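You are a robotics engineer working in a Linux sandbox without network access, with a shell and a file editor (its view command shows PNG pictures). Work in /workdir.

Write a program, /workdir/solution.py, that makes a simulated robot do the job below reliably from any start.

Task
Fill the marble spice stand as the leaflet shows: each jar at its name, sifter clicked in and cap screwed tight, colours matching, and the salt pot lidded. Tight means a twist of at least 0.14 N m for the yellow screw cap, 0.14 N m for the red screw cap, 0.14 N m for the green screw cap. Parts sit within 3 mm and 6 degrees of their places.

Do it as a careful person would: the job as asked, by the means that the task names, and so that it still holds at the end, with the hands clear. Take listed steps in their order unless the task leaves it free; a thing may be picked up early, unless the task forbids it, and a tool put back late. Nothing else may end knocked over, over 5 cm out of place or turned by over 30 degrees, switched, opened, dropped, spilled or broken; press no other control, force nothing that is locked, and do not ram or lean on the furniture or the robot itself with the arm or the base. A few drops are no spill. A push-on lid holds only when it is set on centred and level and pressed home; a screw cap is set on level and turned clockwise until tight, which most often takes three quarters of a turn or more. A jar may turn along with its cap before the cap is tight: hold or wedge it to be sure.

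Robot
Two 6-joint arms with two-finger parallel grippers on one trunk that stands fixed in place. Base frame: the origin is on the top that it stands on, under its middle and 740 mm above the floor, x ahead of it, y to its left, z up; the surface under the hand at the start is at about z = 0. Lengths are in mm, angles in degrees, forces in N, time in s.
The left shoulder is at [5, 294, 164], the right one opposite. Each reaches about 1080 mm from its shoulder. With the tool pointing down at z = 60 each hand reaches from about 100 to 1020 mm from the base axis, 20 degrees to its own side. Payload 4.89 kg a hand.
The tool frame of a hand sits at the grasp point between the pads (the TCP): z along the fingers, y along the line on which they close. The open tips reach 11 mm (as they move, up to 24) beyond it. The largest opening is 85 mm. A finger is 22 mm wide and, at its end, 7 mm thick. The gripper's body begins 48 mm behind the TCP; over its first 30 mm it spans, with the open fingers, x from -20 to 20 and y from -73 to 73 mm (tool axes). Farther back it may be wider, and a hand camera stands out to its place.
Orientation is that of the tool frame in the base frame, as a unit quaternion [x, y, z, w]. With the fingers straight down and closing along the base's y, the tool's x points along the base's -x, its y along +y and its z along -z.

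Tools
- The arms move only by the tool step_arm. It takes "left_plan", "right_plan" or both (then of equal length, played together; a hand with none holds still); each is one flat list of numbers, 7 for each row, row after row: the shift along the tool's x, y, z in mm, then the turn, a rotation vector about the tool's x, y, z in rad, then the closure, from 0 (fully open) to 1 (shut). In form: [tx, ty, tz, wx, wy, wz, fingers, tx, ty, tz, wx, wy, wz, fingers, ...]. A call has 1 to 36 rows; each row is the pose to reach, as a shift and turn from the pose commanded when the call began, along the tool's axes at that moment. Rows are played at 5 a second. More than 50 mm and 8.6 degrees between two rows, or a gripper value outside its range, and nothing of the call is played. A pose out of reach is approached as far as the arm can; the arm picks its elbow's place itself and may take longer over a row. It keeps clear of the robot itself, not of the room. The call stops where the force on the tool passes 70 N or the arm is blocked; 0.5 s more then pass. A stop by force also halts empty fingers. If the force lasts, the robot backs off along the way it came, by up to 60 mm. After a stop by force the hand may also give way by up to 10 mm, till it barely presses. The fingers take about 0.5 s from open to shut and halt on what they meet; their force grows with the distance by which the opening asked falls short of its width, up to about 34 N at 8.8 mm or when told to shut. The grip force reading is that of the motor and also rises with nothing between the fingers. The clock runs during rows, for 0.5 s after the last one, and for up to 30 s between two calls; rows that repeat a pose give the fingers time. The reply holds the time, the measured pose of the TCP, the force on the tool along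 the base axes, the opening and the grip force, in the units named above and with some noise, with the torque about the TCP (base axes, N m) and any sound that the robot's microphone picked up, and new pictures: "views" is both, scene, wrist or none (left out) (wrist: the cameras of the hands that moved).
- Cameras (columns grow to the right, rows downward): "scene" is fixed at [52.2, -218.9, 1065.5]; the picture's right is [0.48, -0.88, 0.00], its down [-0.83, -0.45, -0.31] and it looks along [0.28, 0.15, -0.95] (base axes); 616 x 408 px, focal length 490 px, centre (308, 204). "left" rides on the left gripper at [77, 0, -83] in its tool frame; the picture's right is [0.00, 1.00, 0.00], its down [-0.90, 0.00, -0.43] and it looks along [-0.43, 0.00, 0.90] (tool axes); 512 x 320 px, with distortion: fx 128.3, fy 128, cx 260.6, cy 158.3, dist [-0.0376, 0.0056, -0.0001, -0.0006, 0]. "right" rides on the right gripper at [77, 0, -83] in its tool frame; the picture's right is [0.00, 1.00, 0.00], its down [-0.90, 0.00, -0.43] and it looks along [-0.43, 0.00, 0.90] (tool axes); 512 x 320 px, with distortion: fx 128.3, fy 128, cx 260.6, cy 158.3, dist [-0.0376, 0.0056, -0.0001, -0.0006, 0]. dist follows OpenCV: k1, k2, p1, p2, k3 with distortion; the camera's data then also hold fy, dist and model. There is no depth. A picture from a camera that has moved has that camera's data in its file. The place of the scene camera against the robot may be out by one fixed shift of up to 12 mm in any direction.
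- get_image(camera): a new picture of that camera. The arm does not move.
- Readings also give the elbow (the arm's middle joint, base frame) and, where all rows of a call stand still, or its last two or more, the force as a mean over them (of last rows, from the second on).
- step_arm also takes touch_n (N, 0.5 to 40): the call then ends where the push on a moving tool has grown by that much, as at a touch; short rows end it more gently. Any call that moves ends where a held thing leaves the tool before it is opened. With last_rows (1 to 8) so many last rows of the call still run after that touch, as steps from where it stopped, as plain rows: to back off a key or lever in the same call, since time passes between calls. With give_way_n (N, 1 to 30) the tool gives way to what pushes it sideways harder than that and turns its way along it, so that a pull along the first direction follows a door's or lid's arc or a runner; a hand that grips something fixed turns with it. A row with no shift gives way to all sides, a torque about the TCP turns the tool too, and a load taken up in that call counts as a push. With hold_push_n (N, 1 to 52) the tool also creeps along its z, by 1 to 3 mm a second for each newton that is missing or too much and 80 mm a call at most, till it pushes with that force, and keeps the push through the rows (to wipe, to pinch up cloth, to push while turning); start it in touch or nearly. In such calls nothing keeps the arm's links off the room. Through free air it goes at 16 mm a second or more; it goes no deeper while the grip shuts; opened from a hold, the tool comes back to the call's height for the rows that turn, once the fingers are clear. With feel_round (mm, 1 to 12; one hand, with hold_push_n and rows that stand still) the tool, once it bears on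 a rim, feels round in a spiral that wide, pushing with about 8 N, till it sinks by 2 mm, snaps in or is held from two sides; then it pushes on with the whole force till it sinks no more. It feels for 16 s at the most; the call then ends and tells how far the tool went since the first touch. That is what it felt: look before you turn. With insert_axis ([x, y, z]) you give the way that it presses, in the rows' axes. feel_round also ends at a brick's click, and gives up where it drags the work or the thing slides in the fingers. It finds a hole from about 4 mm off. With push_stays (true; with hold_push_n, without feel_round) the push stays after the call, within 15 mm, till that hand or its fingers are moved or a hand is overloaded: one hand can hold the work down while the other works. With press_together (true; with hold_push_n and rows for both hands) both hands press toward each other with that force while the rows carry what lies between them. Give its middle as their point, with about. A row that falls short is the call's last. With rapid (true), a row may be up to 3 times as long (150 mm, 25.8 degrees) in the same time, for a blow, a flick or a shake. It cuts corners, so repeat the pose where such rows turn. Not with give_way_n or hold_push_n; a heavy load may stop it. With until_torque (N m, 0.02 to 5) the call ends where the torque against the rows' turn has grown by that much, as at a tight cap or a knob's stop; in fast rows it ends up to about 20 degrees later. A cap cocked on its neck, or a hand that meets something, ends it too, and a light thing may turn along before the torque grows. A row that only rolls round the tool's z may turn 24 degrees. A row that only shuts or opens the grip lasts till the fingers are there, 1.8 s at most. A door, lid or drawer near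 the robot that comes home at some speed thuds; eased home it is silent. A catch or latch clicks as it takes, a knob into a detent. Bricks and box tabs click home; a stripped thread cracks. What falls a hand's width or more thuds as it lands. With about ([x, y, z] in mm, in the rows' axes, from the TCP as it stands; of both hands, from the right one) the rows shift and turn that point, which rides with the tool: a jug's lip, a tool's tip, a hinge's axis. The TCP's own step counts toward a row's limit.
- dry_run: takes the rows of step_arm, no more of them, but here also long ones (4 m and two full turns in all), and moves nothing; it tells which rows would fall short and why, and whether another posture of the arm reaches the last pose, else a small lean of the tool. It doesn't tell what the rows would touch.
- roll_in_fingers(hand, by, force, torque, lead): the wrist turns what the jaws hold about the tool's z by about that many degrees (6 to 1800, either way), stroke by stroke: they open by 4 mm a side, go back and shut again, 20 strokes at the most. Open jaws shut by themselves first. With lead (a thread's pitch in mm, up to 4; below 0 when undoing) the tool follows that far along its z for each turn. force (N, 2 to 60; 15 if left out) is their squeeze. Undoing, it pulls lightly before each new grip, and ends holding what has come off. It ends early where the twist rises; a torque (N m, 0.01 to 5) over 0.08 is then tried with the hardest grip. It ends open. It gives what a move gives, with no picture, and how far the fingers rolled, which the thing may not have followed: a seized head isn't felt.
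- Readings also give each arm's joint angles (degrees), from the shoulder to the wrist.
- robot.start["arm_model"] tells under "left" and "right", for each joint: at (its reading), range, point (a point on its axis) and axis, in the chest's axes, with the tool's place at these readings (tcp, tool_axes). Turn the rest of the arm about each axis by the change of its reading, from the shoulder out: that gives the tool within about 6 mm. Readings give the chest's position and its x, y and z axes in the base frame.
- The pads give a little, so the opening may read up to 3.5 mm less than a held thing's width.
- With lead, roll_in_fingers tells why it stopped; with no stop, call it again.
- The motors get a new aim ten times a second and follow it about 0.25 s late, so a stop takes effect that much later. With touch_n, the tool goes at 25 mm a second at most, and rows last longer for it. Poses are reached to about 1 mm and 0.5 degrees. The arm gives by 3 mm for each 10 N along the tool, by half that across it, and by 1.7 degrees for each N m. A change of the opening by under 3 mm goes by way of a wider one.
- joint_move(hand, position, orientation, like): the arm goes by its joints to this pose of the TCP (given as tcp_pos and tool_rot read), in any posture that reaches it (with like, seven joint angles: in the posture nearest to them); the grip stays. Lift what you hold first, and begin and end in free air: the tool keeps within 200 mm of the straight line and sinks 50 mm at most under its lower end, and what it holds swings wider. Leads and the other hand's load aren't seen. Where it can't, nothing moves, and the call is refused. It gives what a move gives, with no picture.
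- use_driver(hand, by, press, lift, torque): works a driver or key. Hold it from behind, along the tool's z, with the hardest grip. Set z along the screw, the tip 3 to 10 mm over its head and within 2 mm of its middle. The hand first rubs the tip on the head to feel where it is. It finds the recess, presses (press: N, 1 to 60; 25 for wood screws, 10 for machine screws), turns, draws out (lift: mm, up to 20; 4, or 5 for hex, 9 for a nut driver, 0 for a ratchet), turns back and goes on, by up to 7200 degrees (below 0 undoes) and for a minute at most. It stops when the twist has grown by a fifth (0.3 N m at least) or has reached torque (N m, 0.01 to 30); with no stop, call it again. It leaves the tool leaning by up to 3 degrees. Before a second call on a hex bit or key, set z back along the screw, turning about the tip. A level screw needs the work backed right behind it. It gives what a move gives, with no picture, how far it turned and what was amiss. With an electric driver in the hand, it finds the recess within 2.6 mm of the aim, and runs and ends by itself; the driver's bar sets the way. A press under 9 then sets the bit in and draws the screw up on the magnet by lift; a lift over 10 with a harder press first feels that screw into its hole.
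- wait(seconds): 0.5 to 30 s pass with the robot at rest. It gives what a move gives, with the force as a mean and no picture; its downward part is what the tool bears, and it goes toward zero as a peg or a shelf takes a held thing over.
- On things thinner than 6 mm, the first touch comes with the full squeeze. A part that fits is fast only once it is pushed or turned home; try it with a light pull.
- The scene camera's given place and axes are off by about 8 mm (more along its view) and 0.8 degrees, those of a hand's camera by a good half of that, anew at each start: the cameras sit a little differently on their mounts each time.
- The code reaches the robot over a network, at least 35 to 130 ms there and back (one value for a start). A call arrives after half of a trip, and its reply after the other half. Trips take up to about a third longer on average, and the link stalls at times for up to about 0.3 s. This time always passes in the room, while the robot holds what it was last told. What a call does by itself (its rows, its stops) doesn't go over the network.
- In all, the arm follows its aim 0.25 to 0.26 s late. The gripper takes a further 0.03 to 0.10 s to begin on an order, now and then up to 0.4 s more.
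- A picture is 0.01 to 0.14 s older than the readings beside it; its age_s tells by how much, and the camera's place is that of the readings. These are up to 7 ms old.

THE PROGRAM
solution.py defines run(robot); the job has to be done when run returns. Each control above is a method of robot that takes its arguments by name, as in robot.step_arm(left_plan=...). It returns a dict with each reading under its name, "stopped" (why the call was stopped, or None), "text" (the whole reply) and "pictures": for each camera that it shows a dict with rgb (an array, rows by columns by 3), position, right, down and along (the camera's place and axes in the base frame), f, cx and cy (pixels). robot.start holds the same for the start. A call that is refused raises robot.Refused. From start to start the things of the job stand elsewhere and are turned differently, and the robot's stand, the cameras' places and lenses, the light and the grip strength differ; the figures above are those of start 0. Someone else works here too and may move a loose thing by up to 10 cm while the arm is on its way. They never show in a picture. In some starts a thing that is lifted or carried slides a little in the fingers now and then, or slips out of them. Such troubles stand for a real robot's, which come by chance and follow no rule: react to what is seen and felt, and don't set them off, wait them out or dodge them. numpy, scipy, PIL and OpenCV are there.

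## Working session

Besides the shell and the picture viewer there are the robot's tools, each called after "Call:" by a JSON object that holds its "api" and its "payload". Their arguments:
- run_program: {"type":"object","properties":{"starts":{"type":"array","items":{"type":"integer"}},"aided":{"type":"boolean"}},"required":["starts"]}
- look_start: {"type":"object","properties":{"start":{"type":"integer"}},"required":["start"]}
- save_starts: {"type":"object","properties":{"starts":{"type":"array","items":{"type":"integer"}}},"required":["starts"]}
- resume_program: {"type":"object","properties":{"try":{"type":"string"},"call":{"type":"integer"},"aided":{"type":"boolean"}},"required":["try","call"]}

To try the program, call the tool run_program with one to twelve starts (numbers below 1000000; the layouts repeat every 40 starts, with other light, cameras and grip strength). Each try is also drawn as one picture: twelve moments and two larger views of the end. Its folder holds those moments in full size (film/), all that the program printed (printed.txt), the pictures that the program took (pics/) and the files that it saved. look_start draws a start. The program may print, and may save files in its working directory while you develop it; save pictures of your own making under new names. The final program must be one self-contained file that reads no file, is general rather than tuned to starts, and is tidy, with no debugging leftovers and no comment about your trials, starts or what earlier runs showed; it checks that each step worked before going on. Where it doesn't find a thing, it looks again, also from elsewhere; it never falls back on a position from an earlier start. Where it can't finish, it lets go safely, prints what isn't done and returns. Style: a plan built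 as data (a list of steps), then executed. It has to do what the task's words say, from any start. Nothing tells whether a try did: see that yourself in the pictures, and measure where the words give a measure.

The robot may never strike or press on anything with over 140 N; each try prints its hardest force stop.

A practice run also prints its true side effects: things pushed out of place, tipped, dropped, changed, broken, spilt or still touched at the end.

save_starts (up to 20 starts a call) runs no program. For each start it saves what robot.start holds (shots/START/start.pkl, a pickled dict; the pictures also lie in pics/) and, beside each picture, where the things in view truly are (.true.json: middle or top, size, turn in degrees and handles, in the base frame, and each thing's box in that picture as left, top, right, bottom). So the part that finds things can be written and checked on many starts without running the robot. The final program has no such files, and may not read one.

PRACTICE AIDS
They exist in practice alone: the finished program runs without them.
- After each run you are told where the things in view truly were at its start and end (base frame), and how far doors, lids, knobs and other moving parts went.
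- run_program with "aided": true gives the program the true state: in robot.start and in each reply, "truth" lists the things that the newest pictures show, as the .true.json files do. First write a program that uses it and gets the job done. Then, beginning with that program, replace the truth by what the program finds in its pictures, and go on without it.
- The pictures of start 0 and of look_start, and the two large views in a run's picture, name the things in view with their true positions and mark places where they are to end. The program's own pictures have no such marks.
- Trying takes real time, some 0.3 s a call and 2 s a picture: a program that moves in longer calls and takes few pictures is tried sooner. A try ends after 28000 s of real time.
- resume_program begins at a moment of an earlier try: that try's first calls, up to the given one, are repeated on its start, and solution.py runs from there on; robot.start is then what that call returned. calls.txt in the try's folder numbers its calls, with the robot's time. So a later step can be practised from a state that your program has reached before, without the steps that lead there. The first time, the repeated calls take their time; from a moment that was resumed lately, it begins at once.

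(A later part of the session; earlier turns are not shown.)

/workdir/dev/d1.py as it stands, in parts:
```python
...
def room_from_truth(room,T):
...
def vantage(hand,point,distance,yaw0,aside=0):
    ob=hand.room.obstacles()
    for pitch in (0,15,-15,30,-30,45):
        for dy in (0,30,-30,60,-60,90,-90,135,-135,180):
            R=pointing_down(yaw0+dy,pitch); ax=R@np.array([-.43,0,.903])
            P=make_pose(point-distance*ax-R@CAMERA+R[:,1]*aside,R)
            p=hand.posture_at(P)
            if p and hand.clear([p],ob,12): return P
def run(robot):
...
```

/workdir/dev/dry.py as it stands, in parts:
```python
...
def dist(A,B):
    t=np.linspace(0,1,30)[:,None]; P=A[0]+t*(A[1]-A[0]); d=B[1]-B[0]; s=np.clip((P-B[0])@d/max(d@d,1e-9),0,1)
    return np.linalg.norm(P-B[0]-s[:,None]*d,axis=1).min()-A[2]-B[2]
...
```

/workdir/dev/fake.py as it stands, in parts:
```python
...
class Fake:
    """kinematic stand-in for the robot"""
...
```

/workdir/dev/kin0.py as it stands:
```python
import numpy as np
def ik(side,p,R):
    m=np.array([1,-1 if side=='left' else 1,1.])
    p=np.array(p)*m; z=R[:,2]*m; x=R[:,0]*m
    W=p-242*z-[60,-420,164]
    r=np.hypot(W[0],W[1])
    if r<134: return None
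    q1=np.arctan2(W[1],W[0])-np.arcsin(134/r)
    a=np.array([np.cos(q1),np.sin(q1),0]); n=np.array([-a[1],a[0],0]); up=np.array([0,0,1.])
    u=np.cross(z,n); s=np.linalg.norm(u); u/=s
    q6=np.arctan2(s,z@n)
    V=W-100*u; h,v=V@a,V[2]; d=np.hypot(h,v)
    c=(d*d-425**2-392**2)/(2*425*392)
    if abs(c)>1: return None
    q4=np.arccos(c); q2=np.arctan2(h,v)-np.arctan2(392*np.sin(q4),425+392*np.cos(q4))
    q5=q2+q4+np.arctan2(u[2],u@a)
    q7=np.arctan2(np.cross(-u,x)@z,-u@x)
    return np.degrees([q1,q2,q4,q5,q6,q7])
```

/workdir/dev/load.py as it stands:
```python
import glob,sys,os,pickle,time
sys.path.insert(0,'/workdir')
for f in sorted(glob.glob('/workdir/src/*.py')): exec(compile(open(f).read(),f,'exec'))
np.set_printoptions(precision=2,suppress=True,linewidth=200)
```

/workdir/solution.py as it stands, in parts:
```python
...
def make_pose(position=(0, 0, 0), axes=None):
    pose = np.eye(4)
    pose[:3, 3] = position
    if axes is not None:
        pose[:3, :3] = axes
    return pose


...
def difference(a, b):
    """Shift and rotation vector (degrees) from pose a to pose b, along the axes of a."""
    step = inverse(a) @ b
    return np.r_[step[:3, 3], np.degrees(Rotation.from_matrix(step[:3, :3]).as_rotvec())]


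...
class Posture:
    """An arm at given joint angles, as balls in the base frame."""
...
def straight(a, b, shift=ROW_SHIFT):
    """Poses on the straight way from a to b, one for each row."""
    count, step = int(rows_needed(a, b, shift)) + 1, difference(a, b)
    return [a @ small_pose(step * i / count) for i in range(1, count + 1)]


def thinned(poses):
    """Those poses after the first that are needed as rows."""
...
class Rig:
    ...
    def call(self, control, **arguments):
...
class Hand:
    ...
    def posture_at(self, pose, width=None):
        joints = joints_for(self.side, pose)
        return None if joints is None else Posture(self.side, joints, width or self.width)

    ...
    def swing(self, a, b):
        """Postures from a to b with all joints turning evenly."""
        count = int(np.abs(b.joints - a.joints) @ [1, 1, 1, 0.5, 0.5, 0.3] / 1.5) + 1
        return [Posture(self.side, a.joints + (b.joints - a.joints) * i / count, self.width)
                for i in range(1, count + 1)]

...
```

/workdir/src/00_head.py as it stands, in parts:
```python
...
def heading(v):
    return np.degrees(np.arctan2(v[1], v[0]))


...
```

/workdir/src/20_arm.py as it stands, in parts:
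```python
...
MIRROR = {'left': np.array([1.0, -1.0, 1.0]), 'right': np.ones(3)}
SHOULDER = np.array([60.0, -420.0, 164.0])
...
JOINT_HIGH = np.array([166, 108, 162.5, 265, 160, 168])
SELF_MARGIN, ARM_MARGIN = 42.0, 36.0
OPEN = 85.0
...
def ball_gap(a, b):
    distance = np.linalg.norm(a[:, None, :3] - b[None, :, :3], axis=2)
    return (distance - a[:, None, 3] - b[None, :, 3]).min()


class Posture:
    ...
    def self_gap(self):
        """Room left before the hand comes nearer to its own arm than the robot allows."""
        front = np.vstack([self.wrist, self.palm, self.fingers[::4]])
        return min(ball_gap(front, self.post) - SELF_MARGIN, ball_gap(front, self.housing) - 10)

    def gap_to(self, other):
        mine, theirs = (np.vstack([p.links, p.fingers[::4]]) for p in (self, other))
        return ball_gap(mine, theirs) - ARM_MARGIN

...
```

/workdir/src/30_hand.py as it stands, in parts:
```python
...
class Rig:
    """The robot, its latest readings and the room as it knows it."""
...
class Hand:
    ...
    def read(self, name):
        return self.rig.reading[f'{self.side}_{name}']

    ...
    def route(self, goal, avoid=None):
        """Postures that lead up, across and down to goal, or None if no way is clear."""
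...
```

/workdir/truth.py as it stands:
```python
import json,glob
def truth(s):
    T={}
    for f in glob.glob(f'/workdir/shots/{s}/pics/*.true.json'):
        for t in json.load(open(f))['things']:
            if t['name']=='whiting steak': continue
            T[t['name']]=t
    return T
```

Call:
{"api": "run_program", "payload": {"starts": [6,19,38,2], "aided": true}}

```text
start 6: the program ran to its end; ended at 135 s after 106 calls; force stops 0; side effects: none; picture: runs/011_start6/film.png
truly, at the start (base frame, mm): marble spice stand middle [341.0, 41.0, 20.0], turned 11.0 degrees; square turmeric jar middle [143.0, 240.0, 22.0], turned -9.0 degrees; square paprika jar middle [407.0, 288.0, 52.0], turned -135.0 degrees; square parsley jar middle [223.0, 303.0, 52.0], turned -1.0 degrees; salt pot middle [363.0, 191.0, 33.0], turned -57.0 degrees; salt pot lid middle [410.0, -218.0, 22.0], turned -155.0 degrees; yellow sifter middle [157.0, -217.0, 5.0], turned 45.0 degrees; yellow screw cap middle [340.0, -343.0, 18.0], turned 90.0 degrees; red sifter middle [246.0, -389.0, 11.0], turned 53.0 degrees; red screw cap middle [430.0, -117.0, 10.0], turned 169.0 degrees; green sifter middle [259.0, -159.0, 12.0], turned 156.0 degrees; green screw cap middle [340.0, -273.0, 18.0], turned 90.0 degrees; whiting steak middle [592.0, 459.0, 17.0], turned -84.0 degrees; whiting steak middle [648.0, 461.0, 17.0], turned 98.0 degrees; spice stand leaflet middle [626.0, 26.0, 133.0], turned -89.0 degrees; grey cap board middle [340.0, -273.0, 4.0], turned -90.0 degrees
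truly, at the end (base frame, mm): marble spice stand middle [341.0, 41.0, 20.0], turned 11.0 degrees; square turmeric jar middle [143.0, 240.0, 22.0], turned -9.0 degrees; square paprika jar middle [407.0, 288.0, 52.0], turned -135.0 degrees; square parsley jar middle [223.0, 303.0, 52.0], turned -1.0 degrees; salt pot middle [363.0, 191.0, 33.0], turned -57.0 degrees; salt pot lid middle [410.0, -218.0, 22.0], turned -155.0 degrees; yellow sifter middle [157.0, -217.0, 5.0], turned 45.0 degrees; yellow screw cap middle [340.0, -343.0, 18.0], turned 90.0 degrees; red sifter middle [246.0, -389.0, 11.0], turned 53.0 degrees; red screw cap middle [430.0, -117.0, 10.0], turned 169.0 degrees; green sifter middle [259.0, -159.0, 12.0], turned 156.0 degrees; green screw cap middle [340.0, -273.0, 18.0], turned 90.0 degrees; whiting steak middle [592.0, 459.0, 17.0], turned -84.0 degrees; beige jar board middle [323.0, 295.0, 4.0], turned -83.0 degrees; whiting steak middle [592.0, 523.0, 17.0], turned 95.0 degrees; grey cap board middle [340.0, -273.0, 4.0], turned -90.0 degrees
t 135.2 49

start 19: the program ran to its end; ended at 168 s after 108 calls; force stops 0; side effects: none; picture: runs/011_start19/film.png
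truly, at the start (base frame, mm): marble spice stand middle [317.0, 62.0, 20.0], turned -87.0 degrees; square turmeric jar middle [162.0, 171.0, 44.0], turned 41.0 degrees; square paprika jar middle [348.0, 407.0, 52.0], turned -97.0 degrees; square parsley jar middle [63.0, 221.0, 44.0], turned 132.0 degrees; salt pot middle [334.0, 324.0, 36.0], turned -169.0 degrees; salt pot lid middle [389.0, -198.0, 22.0], turned 54.0 degrees; yellow sifter middle [20.0, -181.0, 5.0], turned -149.0 degrees; yellow screw cap middle [303.0, -252.0, 18.0], turned 126.0 degrees; red sifter middle [59.0, -284.0, 5.0], turned -39.0 degrees; red screw cap middle [290.0, -153.0, 18.0], turned 90.0 degrees; green sifter middle [162.0, -34.0, 5.0], turned 52.0 degrees; green screw cap middle [229.0, -217.0, 18.0], turned -22.0 degrees; spice stand leaflet middle [556.0, 87.0, 133.0], turned -90.0 degrees; grey cap board middle [290.0, -223.0, 4.0], turned -90.0 degrees; beige jar board middle [292.0, 363.0, 4.0], turned -91.0 degrees
truly, at the end (base frame, mm): marble spice stand middle [317.0, 62.0, 20.0], turned -87.0 degrees; square turmeric jar middle [162.0, 171.0, 44.0], turned 41.0 degrees; square paprika jar middle [348.0, 407.0, 52.0], turned -97.0 degrees; salt pot middle [334.0, 324.0, 36.0], turned -169.0 degrees; salt pot lid middle [389.0, -198.0, 22.0], turned 54.0 degrees; yellow sifter middle [20.0, -181.0, 5.0], turned -149.0 degrees; yellow screw cap middle [303.0, -252.0, 18.0], turned 126.0 degrees; red sifter middle [59.0, -284.0, 5.0], turned -39.0 degrees; red screw cap middle [290.0, -153.0, 18.0], turned 90.0 degrees; green sifter middle [162.0, -34.0, 5.0], turned 52.0 degrees; green screw cap middle [229.0, -217.0, 18.0], turned -22.0 degrees; whiting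 steak middle [542.0, 509.0, 17.0], turned -84.0 degrees; beige jar board middle [292.0, 363.0, 4.0], turned -91.0 degrees; whiting steak middle [542.0, 573.0, 17.0], turned 95.0 degrees; whiting steak middle [598.0, 511.0, 17.0], turned 98.0 degrees; whiting steak middle [597.0, 571.0, 17.0], turned -98.0 degrees
red sifter the right arm was held up: None
t 168.3 48

start 38: the program ran to its end; ended at 142 s after 104 calls; force stops 0; side effects: none; picture: runs/011_start38/film.png
truly, at the start (base frame, mm): marble spice stand middle [304.0, -20.0, 20.0], turned -94.0 degrees; square turmeric jar middle [172.0, 93.0, 44.0], turned -69.0 degrees; square paprika jar middle [451.0, 196.0, 33.0], turned 154.0 degrees; square parsley jar middle [302.0, 331.0, 52.0], turned -87.0 degrees; salt pot middle [409.0, 78.0, 28.0], turned -101.0 degrees; salt pot lid middle [463.0, -306.0, 14.0], turned 163.0 degrees; yellow sifter middle [216.0, -366.0, 13.0], turned 155.0 degrees; yellow screw cap middle [321.0, -404.0, 18.0], turned 168.0 degrees; red sifter middle [246.0, -444.0, 13.0], turned -83.0 degrees; red screw cap middle [276.0, -264.0, 18.0], turned 91.0 degrees; green sifter middle [198.0, -265.0, 13.0], turned 91.0 degrees; green screw cap middle [277.0, -334.0, 18.0], turned 91.0 degrees; spice stand leaflet middle [568.0, -14.0, 133.0], turned -93.0 degrees; whiting steak middle [598.0, 412.0, 17.0], turned 98.0 degrees; whiting steak middle [542.0, 409.0, 17.0], turned -84.0 degrees; grey cap board middle [277.0, -334.0, 4.0], turned -89.0 degrees
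truly, at the end (base frame, mm): marble spice stand middle [304.0, -20.0, 20.0], turned -94.0 degrees; square turmeric jar middle [172.0, 93.0, 44.0], turned -69.0 degrees; square paprika jar middle [451.0, 196.0, 33.0], turned 154.0 degrees; square parsley jar middle [302.0, 331.0, 52.0], turned -87.0 degrees; salt pot middle [409.0, 78.0, 28.0], turned -101.0 degrees; salt pot lid middle [463.0, -306.0, 14.0], turned 163.0 degrees; yellow sifter middle [216.0, -366.0, 13.0], turned 155.0 degrees; yellow screw cap middle [321.0, -404.0, 18.0], turned 168.0 degrees; red sifter middle [246.0, -444.0, 13.0], turned -83.0 degrees; red screw cap middle [276.0, -264.0, 18.0], turned 91.0 degrees; green sifter middle [198.0, -265.0, 13.0], turned 91.0 degrees; green screw cap middle [277.0, -334.0, 18.0], turned 91.0 degrees; whiting steak middle [542.0, 409.0, 17.0], turned -84.0 degrees; whiting steak middle [542.0, 474.0, 17.0], turned 95.0 degrees; whiting steak middle [541.0, 533.0, 17.0], turned -102.0 degrees; whiting steak middle [598.0, 412.0, 17.0], turned 98.0 degrees
yellow sifter there is no clear way for the right hand
t 142.1 48

start 2: the program ran to its end; ended at 170 s after 107 calls; force stops 0; side effects: none; picture: runs/011_start2/film.png
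truly, at the start (base frame, mm): marble spice stand middle [352.0, 121.0, 20.0], turned -94.0 degrees; square turmeric jar middle [220.0, 358.0, 52.0], turned 103.0 degrees; square paprika jar middle [415.0, 552.0, 47.0], turned -32.0 degrees; square parsley jar middle [231.0, 425.0, 52.0], turned 82.0 degrees; salt pot middle [419.0, 347.0, 36.0], turned 116.0 degrees; salt pot lid middle [433.0, -219.0, 22.0], turned -42.0 degrees; yellow sifter middle [161.0, -198.0, 5.0], turned -57.0 degrees; yellow screw cap middle [249.0, -299.0, 14.0], turned -102.0 degrees; red sifter middle [123.0, -313.0, 5.0], turned 65.0 degrees; red screw cap middle [328.0, -92.0, 18.0], turned -104.0 degrees; green sifter middle [157.0, -95.0, 5.0], turned -123.0 degrees; green screw cap middle [331.0, -174.0, 18.0], turned -123.0 degrees; spice stand leaflet middle [601.0, 152.0, 133.0], turned -92.0 degrees; grey cap board middle [340.0, -173.0, 4.0], turned -90.0 degrees; whiting steak middle [592.0, 559.0, 17.0], turned -84.0 degrees; whiting steak middle [648.0, 561.0, 17.0], turned 98.0 degrees
truly, at the end (base frame, mm): marble spice stand middle [352.0, 121.0, 20.0], turned -94.0 degrees; square turmeric jar middle [220.0, 358.0, 52.0], turned 103.0 degrees; square paprika jar middle [415.0, 552.0, 47.0], turned -32.0 degrees; square parsley jar middle [231.0, 425.0, 52.0], turned 82.0 degrees; salt pot middle [419.0, 347.0, 36.0], turned 116.0 degrees; salt pot lid middle [433.0, -219.0, 22.0], turned -42.0 degrees; yellow sifter middle [161.0, -198.0, 5.0], turned -57.0 degrees; yellow screw cap middle [249.0, -299.0, 14.0], turned -102.0 degrees; red sifter middle [123.0, -313.0, 5.0], turned 65.0 degrees; red screw cap middle [328.0, -92.0, 18.0], turned -104.0 degrees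; green sifter middle [157.0, -95.0, 5.0], turned -123.0 degrees; green screw cap middle [331.0, -174.0, 18.0], turned -123.0 degrees; beige jar board middle [331.0, 429.0, 4.0], turned -93.0 degrees; whiting steak middle [592.0, 559.0, 17.0], turned -84.0 degrees; whiting steak middle [592.0, 623.0, 17.0], turned 95.0 degrees; whiting steak middle [648.0, 561.0, 17.0], turned 98.0 degrees
turmeric jar the left arm was held up: None
t 169.6 48
```

```bash
cd /workdir; ls runs/011_start2; sed -n 18,34p runs/011_start2/calls.txt | cut -c1-260; cat > /tmp/a.py <<'E'
exec(open('dev/load.py').read())
for s in (2,19):
    D=pickle.load(open(f'runs/011_start{s}/data.pkl','rb'))
    for d in D:
        if d['tag'] in ('turmeric jar','red sifter','paprika jar'): r=d['reading']; h=d['side']; print(s,d['tag'],r['t'],r[h+'_tcp_pos'],r[h+'_joint angles'])
E
python3 /tmp/a.py
```

```text
calls.txt
data.pkl
film
film.png
pics
printed.txt
solution.py
18 24.3 s get_image
19 27.4 s step_arm
20 27.6 s get_image
21 30.0 s step_arm
22 30.1 s get_image
23 34.1 s step_arm
24 41.4 s step_arm
25 42.4 s step_arm
26 42.5 s get_image
27 45.7 s step_arm
28 45.9 s get_image
29 48.0 s step_arm
30 48.1 s get_image
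31 49.6 s step_arm
32 49.8 s get_image
33 52.0 s step_arm
34 52.1 s get_image
2 turmeric jar 30.0 [240.9, 316.9, 150.1] [-9.7, -50.8, 0.0, 146.7, 96.0, 90.4, 29.6]
2 turmeric jar 42.4 [225.2, 345.1, 120.7] [-0.7, -42.2, 0.0, 149.1, 100.9, 103.7, 113.9]
2 paprika jar 45.7 [413.4, 479.8, 127.1] [-21.6, -16.1, 0.0, 151.8, 162.5, 104.2, 25.6]
2 paprika jar 48.0 [361.2, 504.2, 127.2] [-21.3, -20.0, 0.0, 150.6, 147.4, 115.2, 55.1]
2 paprika jar 49.6 [409.8, 520.9, 109.8] [-20.8, -7.2, 0.0, 145.8, 154.8, 115.5, 56.2]
2 red sifter 116.5 [100.7, -261.0, 96.9] [34.6, -42.8, 0.0, 150.9, 94.3, 96.2, 156.0]
2 red sifter 121.3 [116.3, -256.5, 97.7] [46.2, -52.3, 0.0, 156.8, 108.0, 104.7, 76.4]
2 red sifter 129.4 [130.8, -300.2, 56.5] [28.4, -24.7, 0.0, 152.4, 101.5, 105.0, 152.3]
19 turmeric jar 33.7 [176.3, 225.5, 135.7] [10.9, -39.9, 0.0, 144.5, 91.8, 81.7, -147.8]
19 turmeric jar 38.3 [191.9, 219.6, 136.1] [4.3, -61.4, 0.0, 152.8, 98.4, 76.7, -62.5]
19 turmeric jar 40.5 [162.9, 184.9, 113.2] [16.8, -49.6, 0.0, 153.9, 106.8, 75.3, -80.4]
19 paprika jar 44.8 [338.5, 362.4, 148.8] [-16.5, -30.4, 0.0, 141.2, 110.7, 89.9, -19.4]
19 paprika jar 46.4 [340.9, 453.0, 150.2] [-35.0, -31.0, 0.0, 141.3, 110.4, 89.9, -37.7]
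19 paprika jar 47.9 [352.5, 405.5, 122.0] [-24.4, -26.1, 0.0, 143.7, 117.6, 90.0, -27.0]
19 red sifter 124.3 [13.0, -250.8, 98.9] [67.1, -39.2, 0.0, 149.6, 96.5, 95.9, 157.4]
19 red sifter 128.8 [58.6, -269.3, 58.0] [61.0, -21.5, 0.0, 150.5, 102.0, 104.4, 154.3]
```

View /workdir/runs/011_start2/film.png

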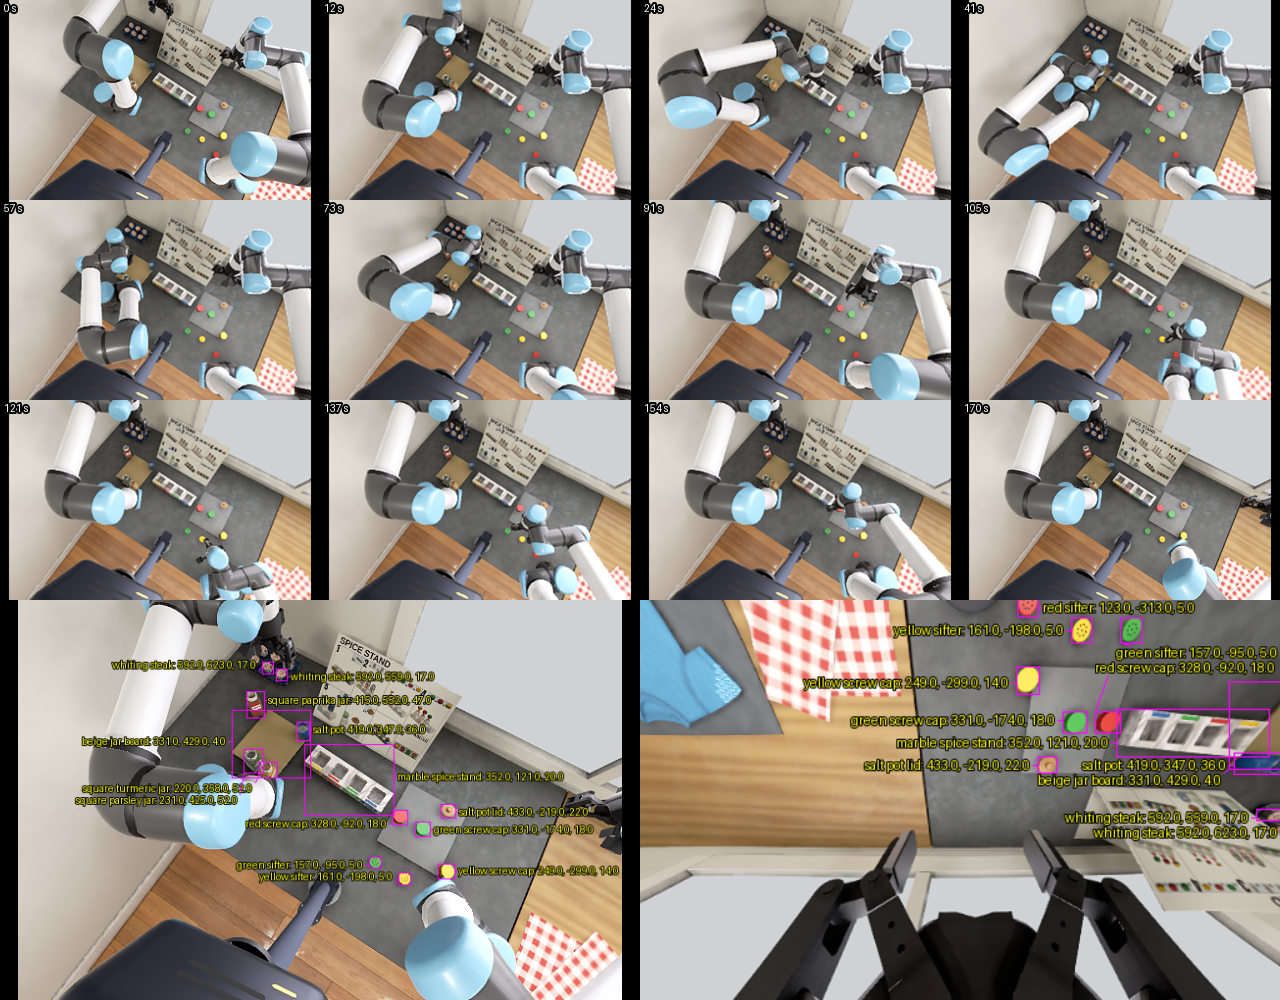

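```bash
cd /workdir && cat > /tmp/a.py <<'E'
exec(open('dev/load.py').read()); exec(open('dev/fake.py').read()); exec(open('dev/d1.py').read().split('def run(')[0])
for s,tag,k in((2,'turmeric jar',0),(19,'red sifter',0)):
    D=pickle.load(open(f'runs/011_start{s}/data.pkl','rb')); i=[j for j,d in enumerate(D) if d['tag']==tag][k]; d=D[i]
    st=pickle.load(open(f'shots/{s}/start.pkl','rb')); st.update(d['reading']); rig=Rig(Fake(st)); room_from_truth(rig.room,d['truth'])
    hand=getattr(rig,d['side']); p=rig.room.parts[tag]; yaw=heading(p.middle-SHOULDER*MIRROR[hand.side])
    P=vantage(hand,p.middle,200,yaw,45); way=hand.route(P)
    for q in way[::3]+way[-1:]:
        front=np.vstack([q.wrist,q.palm,q.fingers[::4]]); dist=np.linalg.norm(front[:,None,:3]-q.post[None,:,:3],axis=2)-front[:,None,3]-q.post[None,:,3]
        print(q.tool[:3,3],q.joints,round(q.self_gap(),1),np.unravel_index(dist.argmin(),dist.shape),round(ball_gap(front,q.housing)),round(ball_gap(np.vstack([q.palm,q.fingers]),q.forearm)),round(q.gap_to(hand.other.posture)))
    print()
E
python3 /tmp/a.py; cat dev/dry.py | head -60
```

```text
[240.99 316.71 150.5 ] [ -9.7 -50.8 146.7  96.   90.4  29.6] 14.5 (np.int64(19), np.int64(7)) 44 112 294
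[242.4  319.57 150.07] [-10.54 -50.73 146.73  96.03  90.45  22.7 ] 9.1 (np.int64(19), np.int64(7)) 39 112 296
[244.57 323.62 150.04] [-11.86 -50.76 146.74  96.01  90.41  12.35] 3.6 (np.int64(19), np.int64(7)) 35 112 299
[246.66 327.72 150.  ] [-13.18 -50.79 146.75  95.99  90.38   1.99] 1.6 (np.int64(19), np.int64(7)) 34 112 303
[248.65 331.86 149.96] [-14.49 -50.81 146.76  95.97  90.34  -8.36] 3.4 (np.int64(19), np.int64(7)) 34 112 306
[250.56 336.04 149.92] [-15.81 -50.84 146.77  95.96  90.31 -18.71] 8.6 (np.int64(19), np.int64(7)) 37 112 310
[252.37 340.26 149.89] [-17.13 -50.86 146.78  95.94  90.27 -29.06] 16.7 (np.int64(19), np.int64(7)) 41 113 314
[254.09 344.53 149.85] [-18.45 -50.89 146.79  95.92  90.24 -39.41] 18.9 (np.int64(19), np.int64(6)) 47 109 318
[255.71 348.83 149.81] [-19.76 -50.91 146.8   95.9   90.2  -49.76] 17.9 (np.int64(23), np.int64(7)) 47 107 321
[257.24 353.16 149.77] [-21.08 -50.94 146.8   95.88  90.16 -60.11] 10.5 (np.int64(23), np.int64(7)) 41 108 325
[258.67 357.53 149.74] [-22.4  -50.96 146.81  95.86  90.13 -70.46] 4.9 (np.int64(23), np.int64(7)) 36 111 328
[260.   361.93 149.7 ] [-23.71 -50.99 146.82  95.84  90.09 -80.81] 1.5 (np.int64(23), np.int64(7)) 34 113 332
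[261.24 366.36 149.66] [-25.03 -51.01 146.83  95.82  90.06 -91.16] 0.7 (np.int64(23), np.int64(7)) 33 113 334
[262.38 370.81 149.62] [ -26.35  -51.04  146.84   95.8    90.02 -101.51] 2.6 (np.int64(23), np.int64(7)) 34 113 331
[263.09 373.79 149.6 ] [ -27.23  -51.06  146.84   95.79   90.   -108.41] 5.3 (np.int64(23), np.int64(7)) 35 113 327
[263.09 373.79 149.6 ] [ -27.23  -51.06  146.84   95.79   90.   -108.41] 5.3 (np.int64(23), np.int64(7)) 35 113 327

[  13.19 -250.37   99.02] [ 67.1 -39.2 149.6  96.5  95.9 157.4] 22.0 (np.int64(25), np.int64(7)) 52 106 315
[  13.36 -250.63  134.44] [ 67.34 -42.05 144.99  89.41  96.09 155.4 ] 19.8 (np.int64(23), np.int64(7)) 50 105 310
[  14.41 -250.09  133.77] [ 68.1  -42.7  145.44  90.44  96.72 149.65] 15.6 (np.int64(23), np.int64(7)) 46 104 313
[  15.44 -249.48  133.21] [ 68.86 -43.36 145.89  91.47  97.34 143.91] 11.9 (np.int64(23), np.int64(7)) 43 104 316
[  16.44 -248.81  132.76] [ 69.62 -44.02 146.34  92.5   97.97 138.16] 8.6 (np.int64(23), np.int64(7)) 40 103 320
[  17.41 -248.09  132.42] [ 70.38 -44.67 146.79  93.53  98.59 132.41] 5.9 (np.int64(23), np.int64(7)) 38 102 323
[  18.35 -247.32  132.18] [ 71.14 -45.33 147.24  94.56  99.22 126.67] 4.0 (np.int64(23), np.int64(7)) 37 101 327
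[  19.25 -246.5   132.06] [ 71.9  -45.99 147.69  95.59  99.84 120.92] 2.9 (np.int64(23), np.int64(7)) 35 100 330
[  20.11 -245.65  132.05] [ 72.66 -46.64 148.14  96.62 100.46 115.18] 2.8 (np.int64(23), np.int64(7)) 33 100 334
[  20.93 -244.75  132.14] [ 73.42 -47.3  148.59  97.65 101.09 109.43] 3.2 (np.int64(25), np.int64(7)) 33 99 338
[  21.7  -243.83  132.34] [ 74.18 -47.96 149.04  98.68 101.71 103.69] 4.2 (np.int64(25), np.int64(7)) 33 98 342
[  22.44 -242.88  132.64] [ 74.94 -48.61 149.49  99.71 102.34  97.94] 6.2 (np.int64(25), np.int64(7)) 33 97 346
[  23.12 -241.91  133.05] [ 75.7  -49.27 149.94 100.74 102.96  92.2 ] 9.0 (np.int64(25), np.int64(7)) 33 96 349
[  23.76 -240.92  133.55] [ 76.46 -49.93 150.39 101.77 103.58  86.45] 12.7 (np.int64(25), np.int64(7)) 34 96 353
[  24.35 -239.92  134.16] [ 77.22 -50.58 150.84 102.8  104.21  80.7 ] 16.7 (np.int64(25), np.int64(6)) 36 95 357
[  24.72 -239.25  115.79] [ 77.73 -49.88 153.78 107.28 104.63  76.87] 15.2 (np.int64(25), np.int64(6)) 35 94 365
[  24.72 -239.25   96.94] [ 77.73 -48.21 156.4  111.57 104.63  76.87] 9.9 (np.int64(0), np.int64(6)) 35 94 365

import sys,re,pickle,collections; sys.path.insert(0,'dev')
from kin0 import *
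np.set_printoptions(precision=0,suppress=True,linewidth=200)
def fk(side,q):
    q1,q2,q4,q5,q6,q7=np.radians(q)
    a=np.array([np.cos(q1),np.sin(q1),0]); n=np.array([-a[1],a[0],0]); up=np.array([0,0,1.])
    S=np.array([60,-420,164.]); e1=np.sin(q2)*a+np.cos(q2)*up; E=S+425*e1; e2=np.sin(q2+q4)*a+np.cos(q2+q4)*up; V=E+392*e2
    f=q5-q2-q4; u=np.cos(f)*a+np.sin(f)*up; W=V+100*u+134*n
    z=np.cos(q6)*n+np.sin(q6)*np.cross(n,u); x=-u*np.cos(q7)+np.cross(z,-u)*np.sin(q7); y=np.cross(z,x); T=W+242*z
    C=dict(base=(S-164*up,S-100*up,0),sh=(S-100*up,S+20*up,60),lift=(S+38*n,S+158*n,60),upper=(S+138*n,S+138*n+400*e1,50),elbow=(E+27*n,E+147*n,55),fore=(E+7*n+10*e2,E+7*n+390*e2,38),w1=(V-13*n,V+127*n,40),w2=(V+134*n-10*u,V+134*n+110*u,40),w3=(W-20*z,W+60*z,40),body=(T-142*z,T-80*z,40),cam=(T+88*x-90*z,T+88*x-90*z,18),f1=(T+50*y-55*z,T+45*y+0*z,15),f2=(T-50*y-55*z,T-45*y+0*z,15))
    m=np.array([1,-1 if side=='left' else 1,1.])
    return {k:(a*m,b*m,r) for k,(a,b,r) in C.items()}
def dist(A,B):
    t=np.linspace(0,1,30)[:,None]; P=A[0]+t*(A[1]-A[0]); d=B[1]-B[0]; s=np.clip((P-B[0])@d/max(d@d,1e-9),0,1)
    return np.linalg.norm(P-B[0]-s[:,None]*d,axis=1).min()-A[2]-B[2]
D=pickle.load(open('runs/010_start27/dry.pkl','rb'))
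print(collections.Counter(re.sub(r'[-\d.]+','#',o['text'].split(';')[0])[:110] for o in D))
res=[]
for i,o in enumerate(D):
    m=re.search(r'row (\d): ([^;]*); short by ([\d.]+) mm and ([\d.]+)',o['text'])
    if not m or m[1]!='3': continue
    (p1,R),(p2,_)=o['poses'][1:]; p=p2+(p1-p2)/np.linalg.norm(p1-p2)*float(m[3])
    h=o['h']; q=ik(h,p,R)
    if q is None: continue
    A=fk(h,q); oh='left' if h=='right' else 'right'; B=fk(oh,np.delete(o['q'][oh],2))
    A['base']=(*A['base'][:2],65);B['base']=(*B['base'][:2],65)
    d={}
    for k in('w1','w2','w3','body','cam','f1','f2','fore'):
        for j in('base','sh','lift','upper'):
            if not(k=='fore' and j=='upper'): d[k,j]=dist(A[k],A[j])
        for j in B: d[k,'o_'+j]=dist(A[k],B[j])
        d[k,'foot']=dist(A[k],(np.array([0,0,0.]),np.array([0,0,60.]),55))
        d[k,'brk']=dist(A[k],(np.array([-130,0,130.]),np.array([50,0,130.]),25))
        d[k,'pole']=dist(A[k],(np.array([0,0,130.]),np.array([-200,0,800.]),18))
    for k in ('body','cam','f1','f2'): d[k,'fore']=dist(A[k],A['fore'])
    k=min(d,key=d.get); res.append((k,d[k],m[2],q[2],o['g'],i,p,np.degrees(np.arccos(-R[2,2]))))
G=collections.defaultdict(list)
for r in res: G[r[0],r[2][-16:]].append(r[1])
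for k,v in sorted(G.items()): print(k,len(v),np.percentile(v,[0,25,50,75,100]))
for lo in range(0,56,10):
    print(lo,[np.sort([np.hypot(r[6][0]-60,r[6][1]+420) for r in res if a<=r[5]<b and lo<=r[7]<lo+10 and r[6][2]==30])[:12] for a,b in((0,260),(360,480))])
print('-----')
from scipy.optimize import least_squares
S=[]
for i,o in enumerate(D):
    m=re.search(r'row (\d): ([^;]*); short by ([\d.]+) mm and ([\d.]+)',o['text'])
    if not m or m[1]!='3' or 'joint' in m[2] or 260<=i<360: continue
    (p1,R),(p2,_)=o['poses'][1:]; p=p2+(p1-p2)/np.linalg.norm(p1-p2)*float(m[3])
    h=o['h']; q=ik(h,p,R)
    if q is None: continue
    A=fk(h,q); B=fk('right',np.delete(o['q']['right'],2)) if h=='left' else A
    arm=min(dist(A[k],B[j]) for k in('w1','w2','w3') for j in('sh','lift','upper'))
    if arm<43: continue
    S.append((p,R,B,o['g'],h))
def pd(P,c):
    d=c[1]-c[0]; s=np.clip((P-c[0])@d/(d@d),0,1); return np.linalg.norm(P-c[0]-s[:,None]*d,axis=1)-c[2]
def model(v):
    return np.array([[0,0,-125],[0,0,-85],[0,v[0],v[1]],[0,-v[0],v[1]],[0,v[2],v[3]],[0,-v[2],v[3]],[v[4],0,v[5]]]),np.array([v[6],v[7],v[8],v[8],v[9],v[9],v[10]])
def f(v,full=False):
    L,r=model(v); out=[]
```

```bash
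cd /workdir && cat > dev/d2.py <<'E'
def run(robot):
    rig=Rig(robot); T={t['name']:t for t in robot.start['truth']}; room_from_truth(rig.room,T)
    hand=rig.left; p=rig.room.parts['turmeric jar']; yaw=heading(p.middle-SHOULDER*MIRROR[hand.side])
    P=make_pose((263.09,373.79,149.6),Posture('left',np.array([-27.23,-51.06,146.84,95.79,90.,-108.41]),85).tool[:3,:3])
    way=[hand.posture]+hand.swing(hand.posture,hand.posture_at(P)); poses=thinned([q.tool for q in way])
    def plan(poses):
        here=hand.pose; return [float(n) for r in [difference(here,q) for q in poses] for n in (*r[:3],*np.radians(r[3:]),0)]
    r=rig.call('dry_run',left_plan=plan(poses)); print(r['text'][:1500]); print(list(r.keys()))
    for q in poses:
        t=rig.reading['t']; r=rig.call('step_arm',left_plan=plan(straight(hand.pose,q))); po=hand.posture
        print(round(r['t']-t,1),difference(hand.pose,q),po.joints,round(po.self_gap(),1),r['stopped'],[l for l in r['text'].split('\n') if not l.startswith(('left','right','t:','chest'))])
E
(cat src/*.py; sed '/^def run/,$d' dev/d1.py; cat dev/d2.py) > solution.py
```

```text
(no output)
```

Call:
{"api": "resume_program", "payload": {"try": "runs/011_start2", "call": 22, "aided": true}}

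```text
start 2: the program ran to its end; ended at 47 s after 21 calls; force stops 0; side effects: none; picture: runs/012_start2/film.png
truly, at the start (base frame, mm): marble spice stand middle [352.0, 121.0, 20.0], turned -94.0 degrees; square turmeric jar middle [220.0, 358.0, 52.0], turned 103.0 degrees; square paprika jar middle [415.0, 552.0, 47.0], turned -32.0 degrees; square parsley jar middle [231.0, 425.0, 52.0], turned 82.0 degrees; salt pot middle [419.0, 347.0, 36.0], turned 116.0 degrees; salt pot lid middle [433.0, -219.0, 22.0], turned -42.0 degrees; yellow sifter middle [161.0, -198.0, 5.0], turned -57.0 degrees; yellow screw cap middle [249.0, -299.0, 14.0], turned -102.0 degrees; red sifter middle [123.0, -313.0, 5.0], turned 65.0 degrees; red screw cap middle [328.0, -92.0, 18.0], turned -104.0 degrees; green sifter middle [157.0, -95.0, 5.0], turned -123.0 degrees; green screw cap middle [331.0, -174.0, 18.0], turned -123.0 degrees; spice stand leaflet middle [601.0, 152.0, 133.0], turned -92.0 degrees; grey cap board middle [340.0, -173.0, 4.0], turned -90.0 degrees; whiting steak middle [592.0, 559.0, 17.0], turned -84.0 degrees; whiting steak middle [648.0, 561.0, 17.0], turned 98.0 degrees
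truly, at the end (base frame, mm): marble spice stand middle [352.0, 121.0, 20.0], turned -94.0 degrees; square turmeric jar middle [220.0, 358.0, 52.0], turned 103.0 degrees; square paprika jar middle [415.0, 552.0, 47.0], turned -32.0 degrees; square parsley jar middle [231.0, 425.0, 52.0], turned 82.0 degrees; salt pot middle [419.0, 347.0, 36.0], turned 116.0 degrees; salt pot lid middle [433.0, -219.0, 22.0], turned -42.0 degrees; yellow sifter middle [161.0, -198.0, 5.0], turned -57.0 degrees; yellow screw cap middle [249.0, -299.0, 14.0], turned -102.0 degrees; red sifter middle [123.0, -313.0, 5.0], turned 65.0 degrees; red screw cap middle [328.0, -92.0, 18.0], turned -104.0 degrees; green sifter middle [157.0, -95.0, 5.0], turned -123.0 degrees; green screw cap middle [331.0, -174.0, 18.0], turned -123.0 degrees; beige jar board middle [331.0, 429.0, 4.0], turned -93.0 degrees; grey cap board middle [340.0, -173.0, 4.0], turned -90.0 degrees; spice stand leaflet middle [601.0, 152.0, 133.0], turned -92.0 degrees; whiting steak middle [592.0, 559.0, 17.0], turned -84.0 degrees
left hand would fall short: row 16, 17, 18, 19, 20 (row 16: the arm would meet the robot's body; short by 2.0 mm and 3.0 degrees; another posture of the arm reaches the last pose)
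['stopped', 'text', 'left hand would fall short', 'truth', 'pictures']
1.0 [-0.28 -0.3   0.36  0.06  0.18  0.35] [-11.  -51.  146.8  95.6  90.1  22.2] 7.7 None []
0.9 [ 0.5   0.36  0.44  0.09  0.18 -0.18] [-11.8 -50.7 146.8  95.9  90.1  15. ] 4.2 None []
0.8 [-0.1  -0.66 -0.89 -0.02 -0.32 -0.16] [-13.1 -50.7 146.8  95.5  90.    7.6] 1.0 None []
0.8 [ 0.05  0.79  0.29  0.07 -0.09  0.05] [-13.1 -50.5 146.7  95.9  90.2   1.7] 1.8 None []
0.9 [-0.02 -0.6   0.06 -0.27  0.1   0.18] [-15.1 -51.3 146.9  95.4  89.8  -6. ] 0.3 None []
0.8 [ 0.44  0.32 -0.16  0.1  -0.12 -0.01] [-15.  -50.6 146.7  95.9  90.2 -12.2] 5.2 None []
0.9 [-0.49  0.73 -0.38  0.35  0.19 -0.31] [-15.7 -51.1 146.9  96.   90.2 -19. ] 7.9 None []
0.8 [-0.06 -1.19  0.7  -0.44  0.11  0.18] [-18.1 -51.3 146.7  95.2  89.6 -26.9] 13.0 None []
0.8 [-0.21  0.31  0.17  0.25  0.02  0.08] [-17.5 -51.  146.9  95.9  90.2 -32.6] 19.1 None []
1.0 [ 0.98  0.16  0.05 -0.01 -0.19 -0.18] [-18.3 -50.4 146.7  96.   90.1 -39.7] 19.8 None []
0.8 [-0.38  0.05 -0.18 -0.19  0.06  0.07] [-20.  -51.2 146.9  95.4  89.8 -47.1] 18.1 None []
0.8 [-0.72  0.07 -0.6  -0.01  0.24 -0.1 ] [-20.8 -51.4 147.   95.6  89.9 -54. ] 12.8 None []
0.9 [ 0.54 -0.49  0.27  0.14 -0.07 -0.  ] [-20.9 -50.7 146.8  96.   90.2 -60. ] 11.0 None []
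0.8 [0.3  0.39 0.25 0.17 0.02 0.23] [-21.8 -51.  146.8  95.9  90.2 -66.7] 6.8 None []
0.8 [-0.37  0.49  0.02 -0.14 -0.11 -0.02] [-22.9 -50.9 146.7  95.6  90.1 -74. ] 3.2 None []
0.9 [ 0.09 -1.12 -0.1  -0.32 -0.16 -0.07] [-23.6 -50.4 146.7  96.   90.1 -81. ] 2.8 None []
0.8 [ 2.17  1.31 -0.13 -0.18 -0.12  4.86] [-23.6 -50.4 146.7  96.   90.2 -81.9] 2.6 None []
1.0 [ 2.07  2.14 -0.23  0.3  -0.19  5.67] [-24.5 -51.2 147.   96.   90.2 -88. ] 0.3 None []
0.9 [ 4.    3.01 -0.29  0.06  0.26  9.93] [-25.4 -51.2 146.9  95.7  89.7 -90.6] -0.2 None []
0.8 [ 6.41  4.94 -0.23  0.05  0.25 15.99] [-25.3 -51.2 146.9  95.7  89.7 -90.6] -0.2 None []
```

```bash
cd /workdir && sed -i 's/SELF_MARGIN, ARM_MARGIN = 42.0, 36.0/SELF_MARGIN, ARM_MARGIN = 48.0, 38.0/' src/20_arm.py && cat src/*.py dev/d1.py > solution.py
```

```text
(no output)
```

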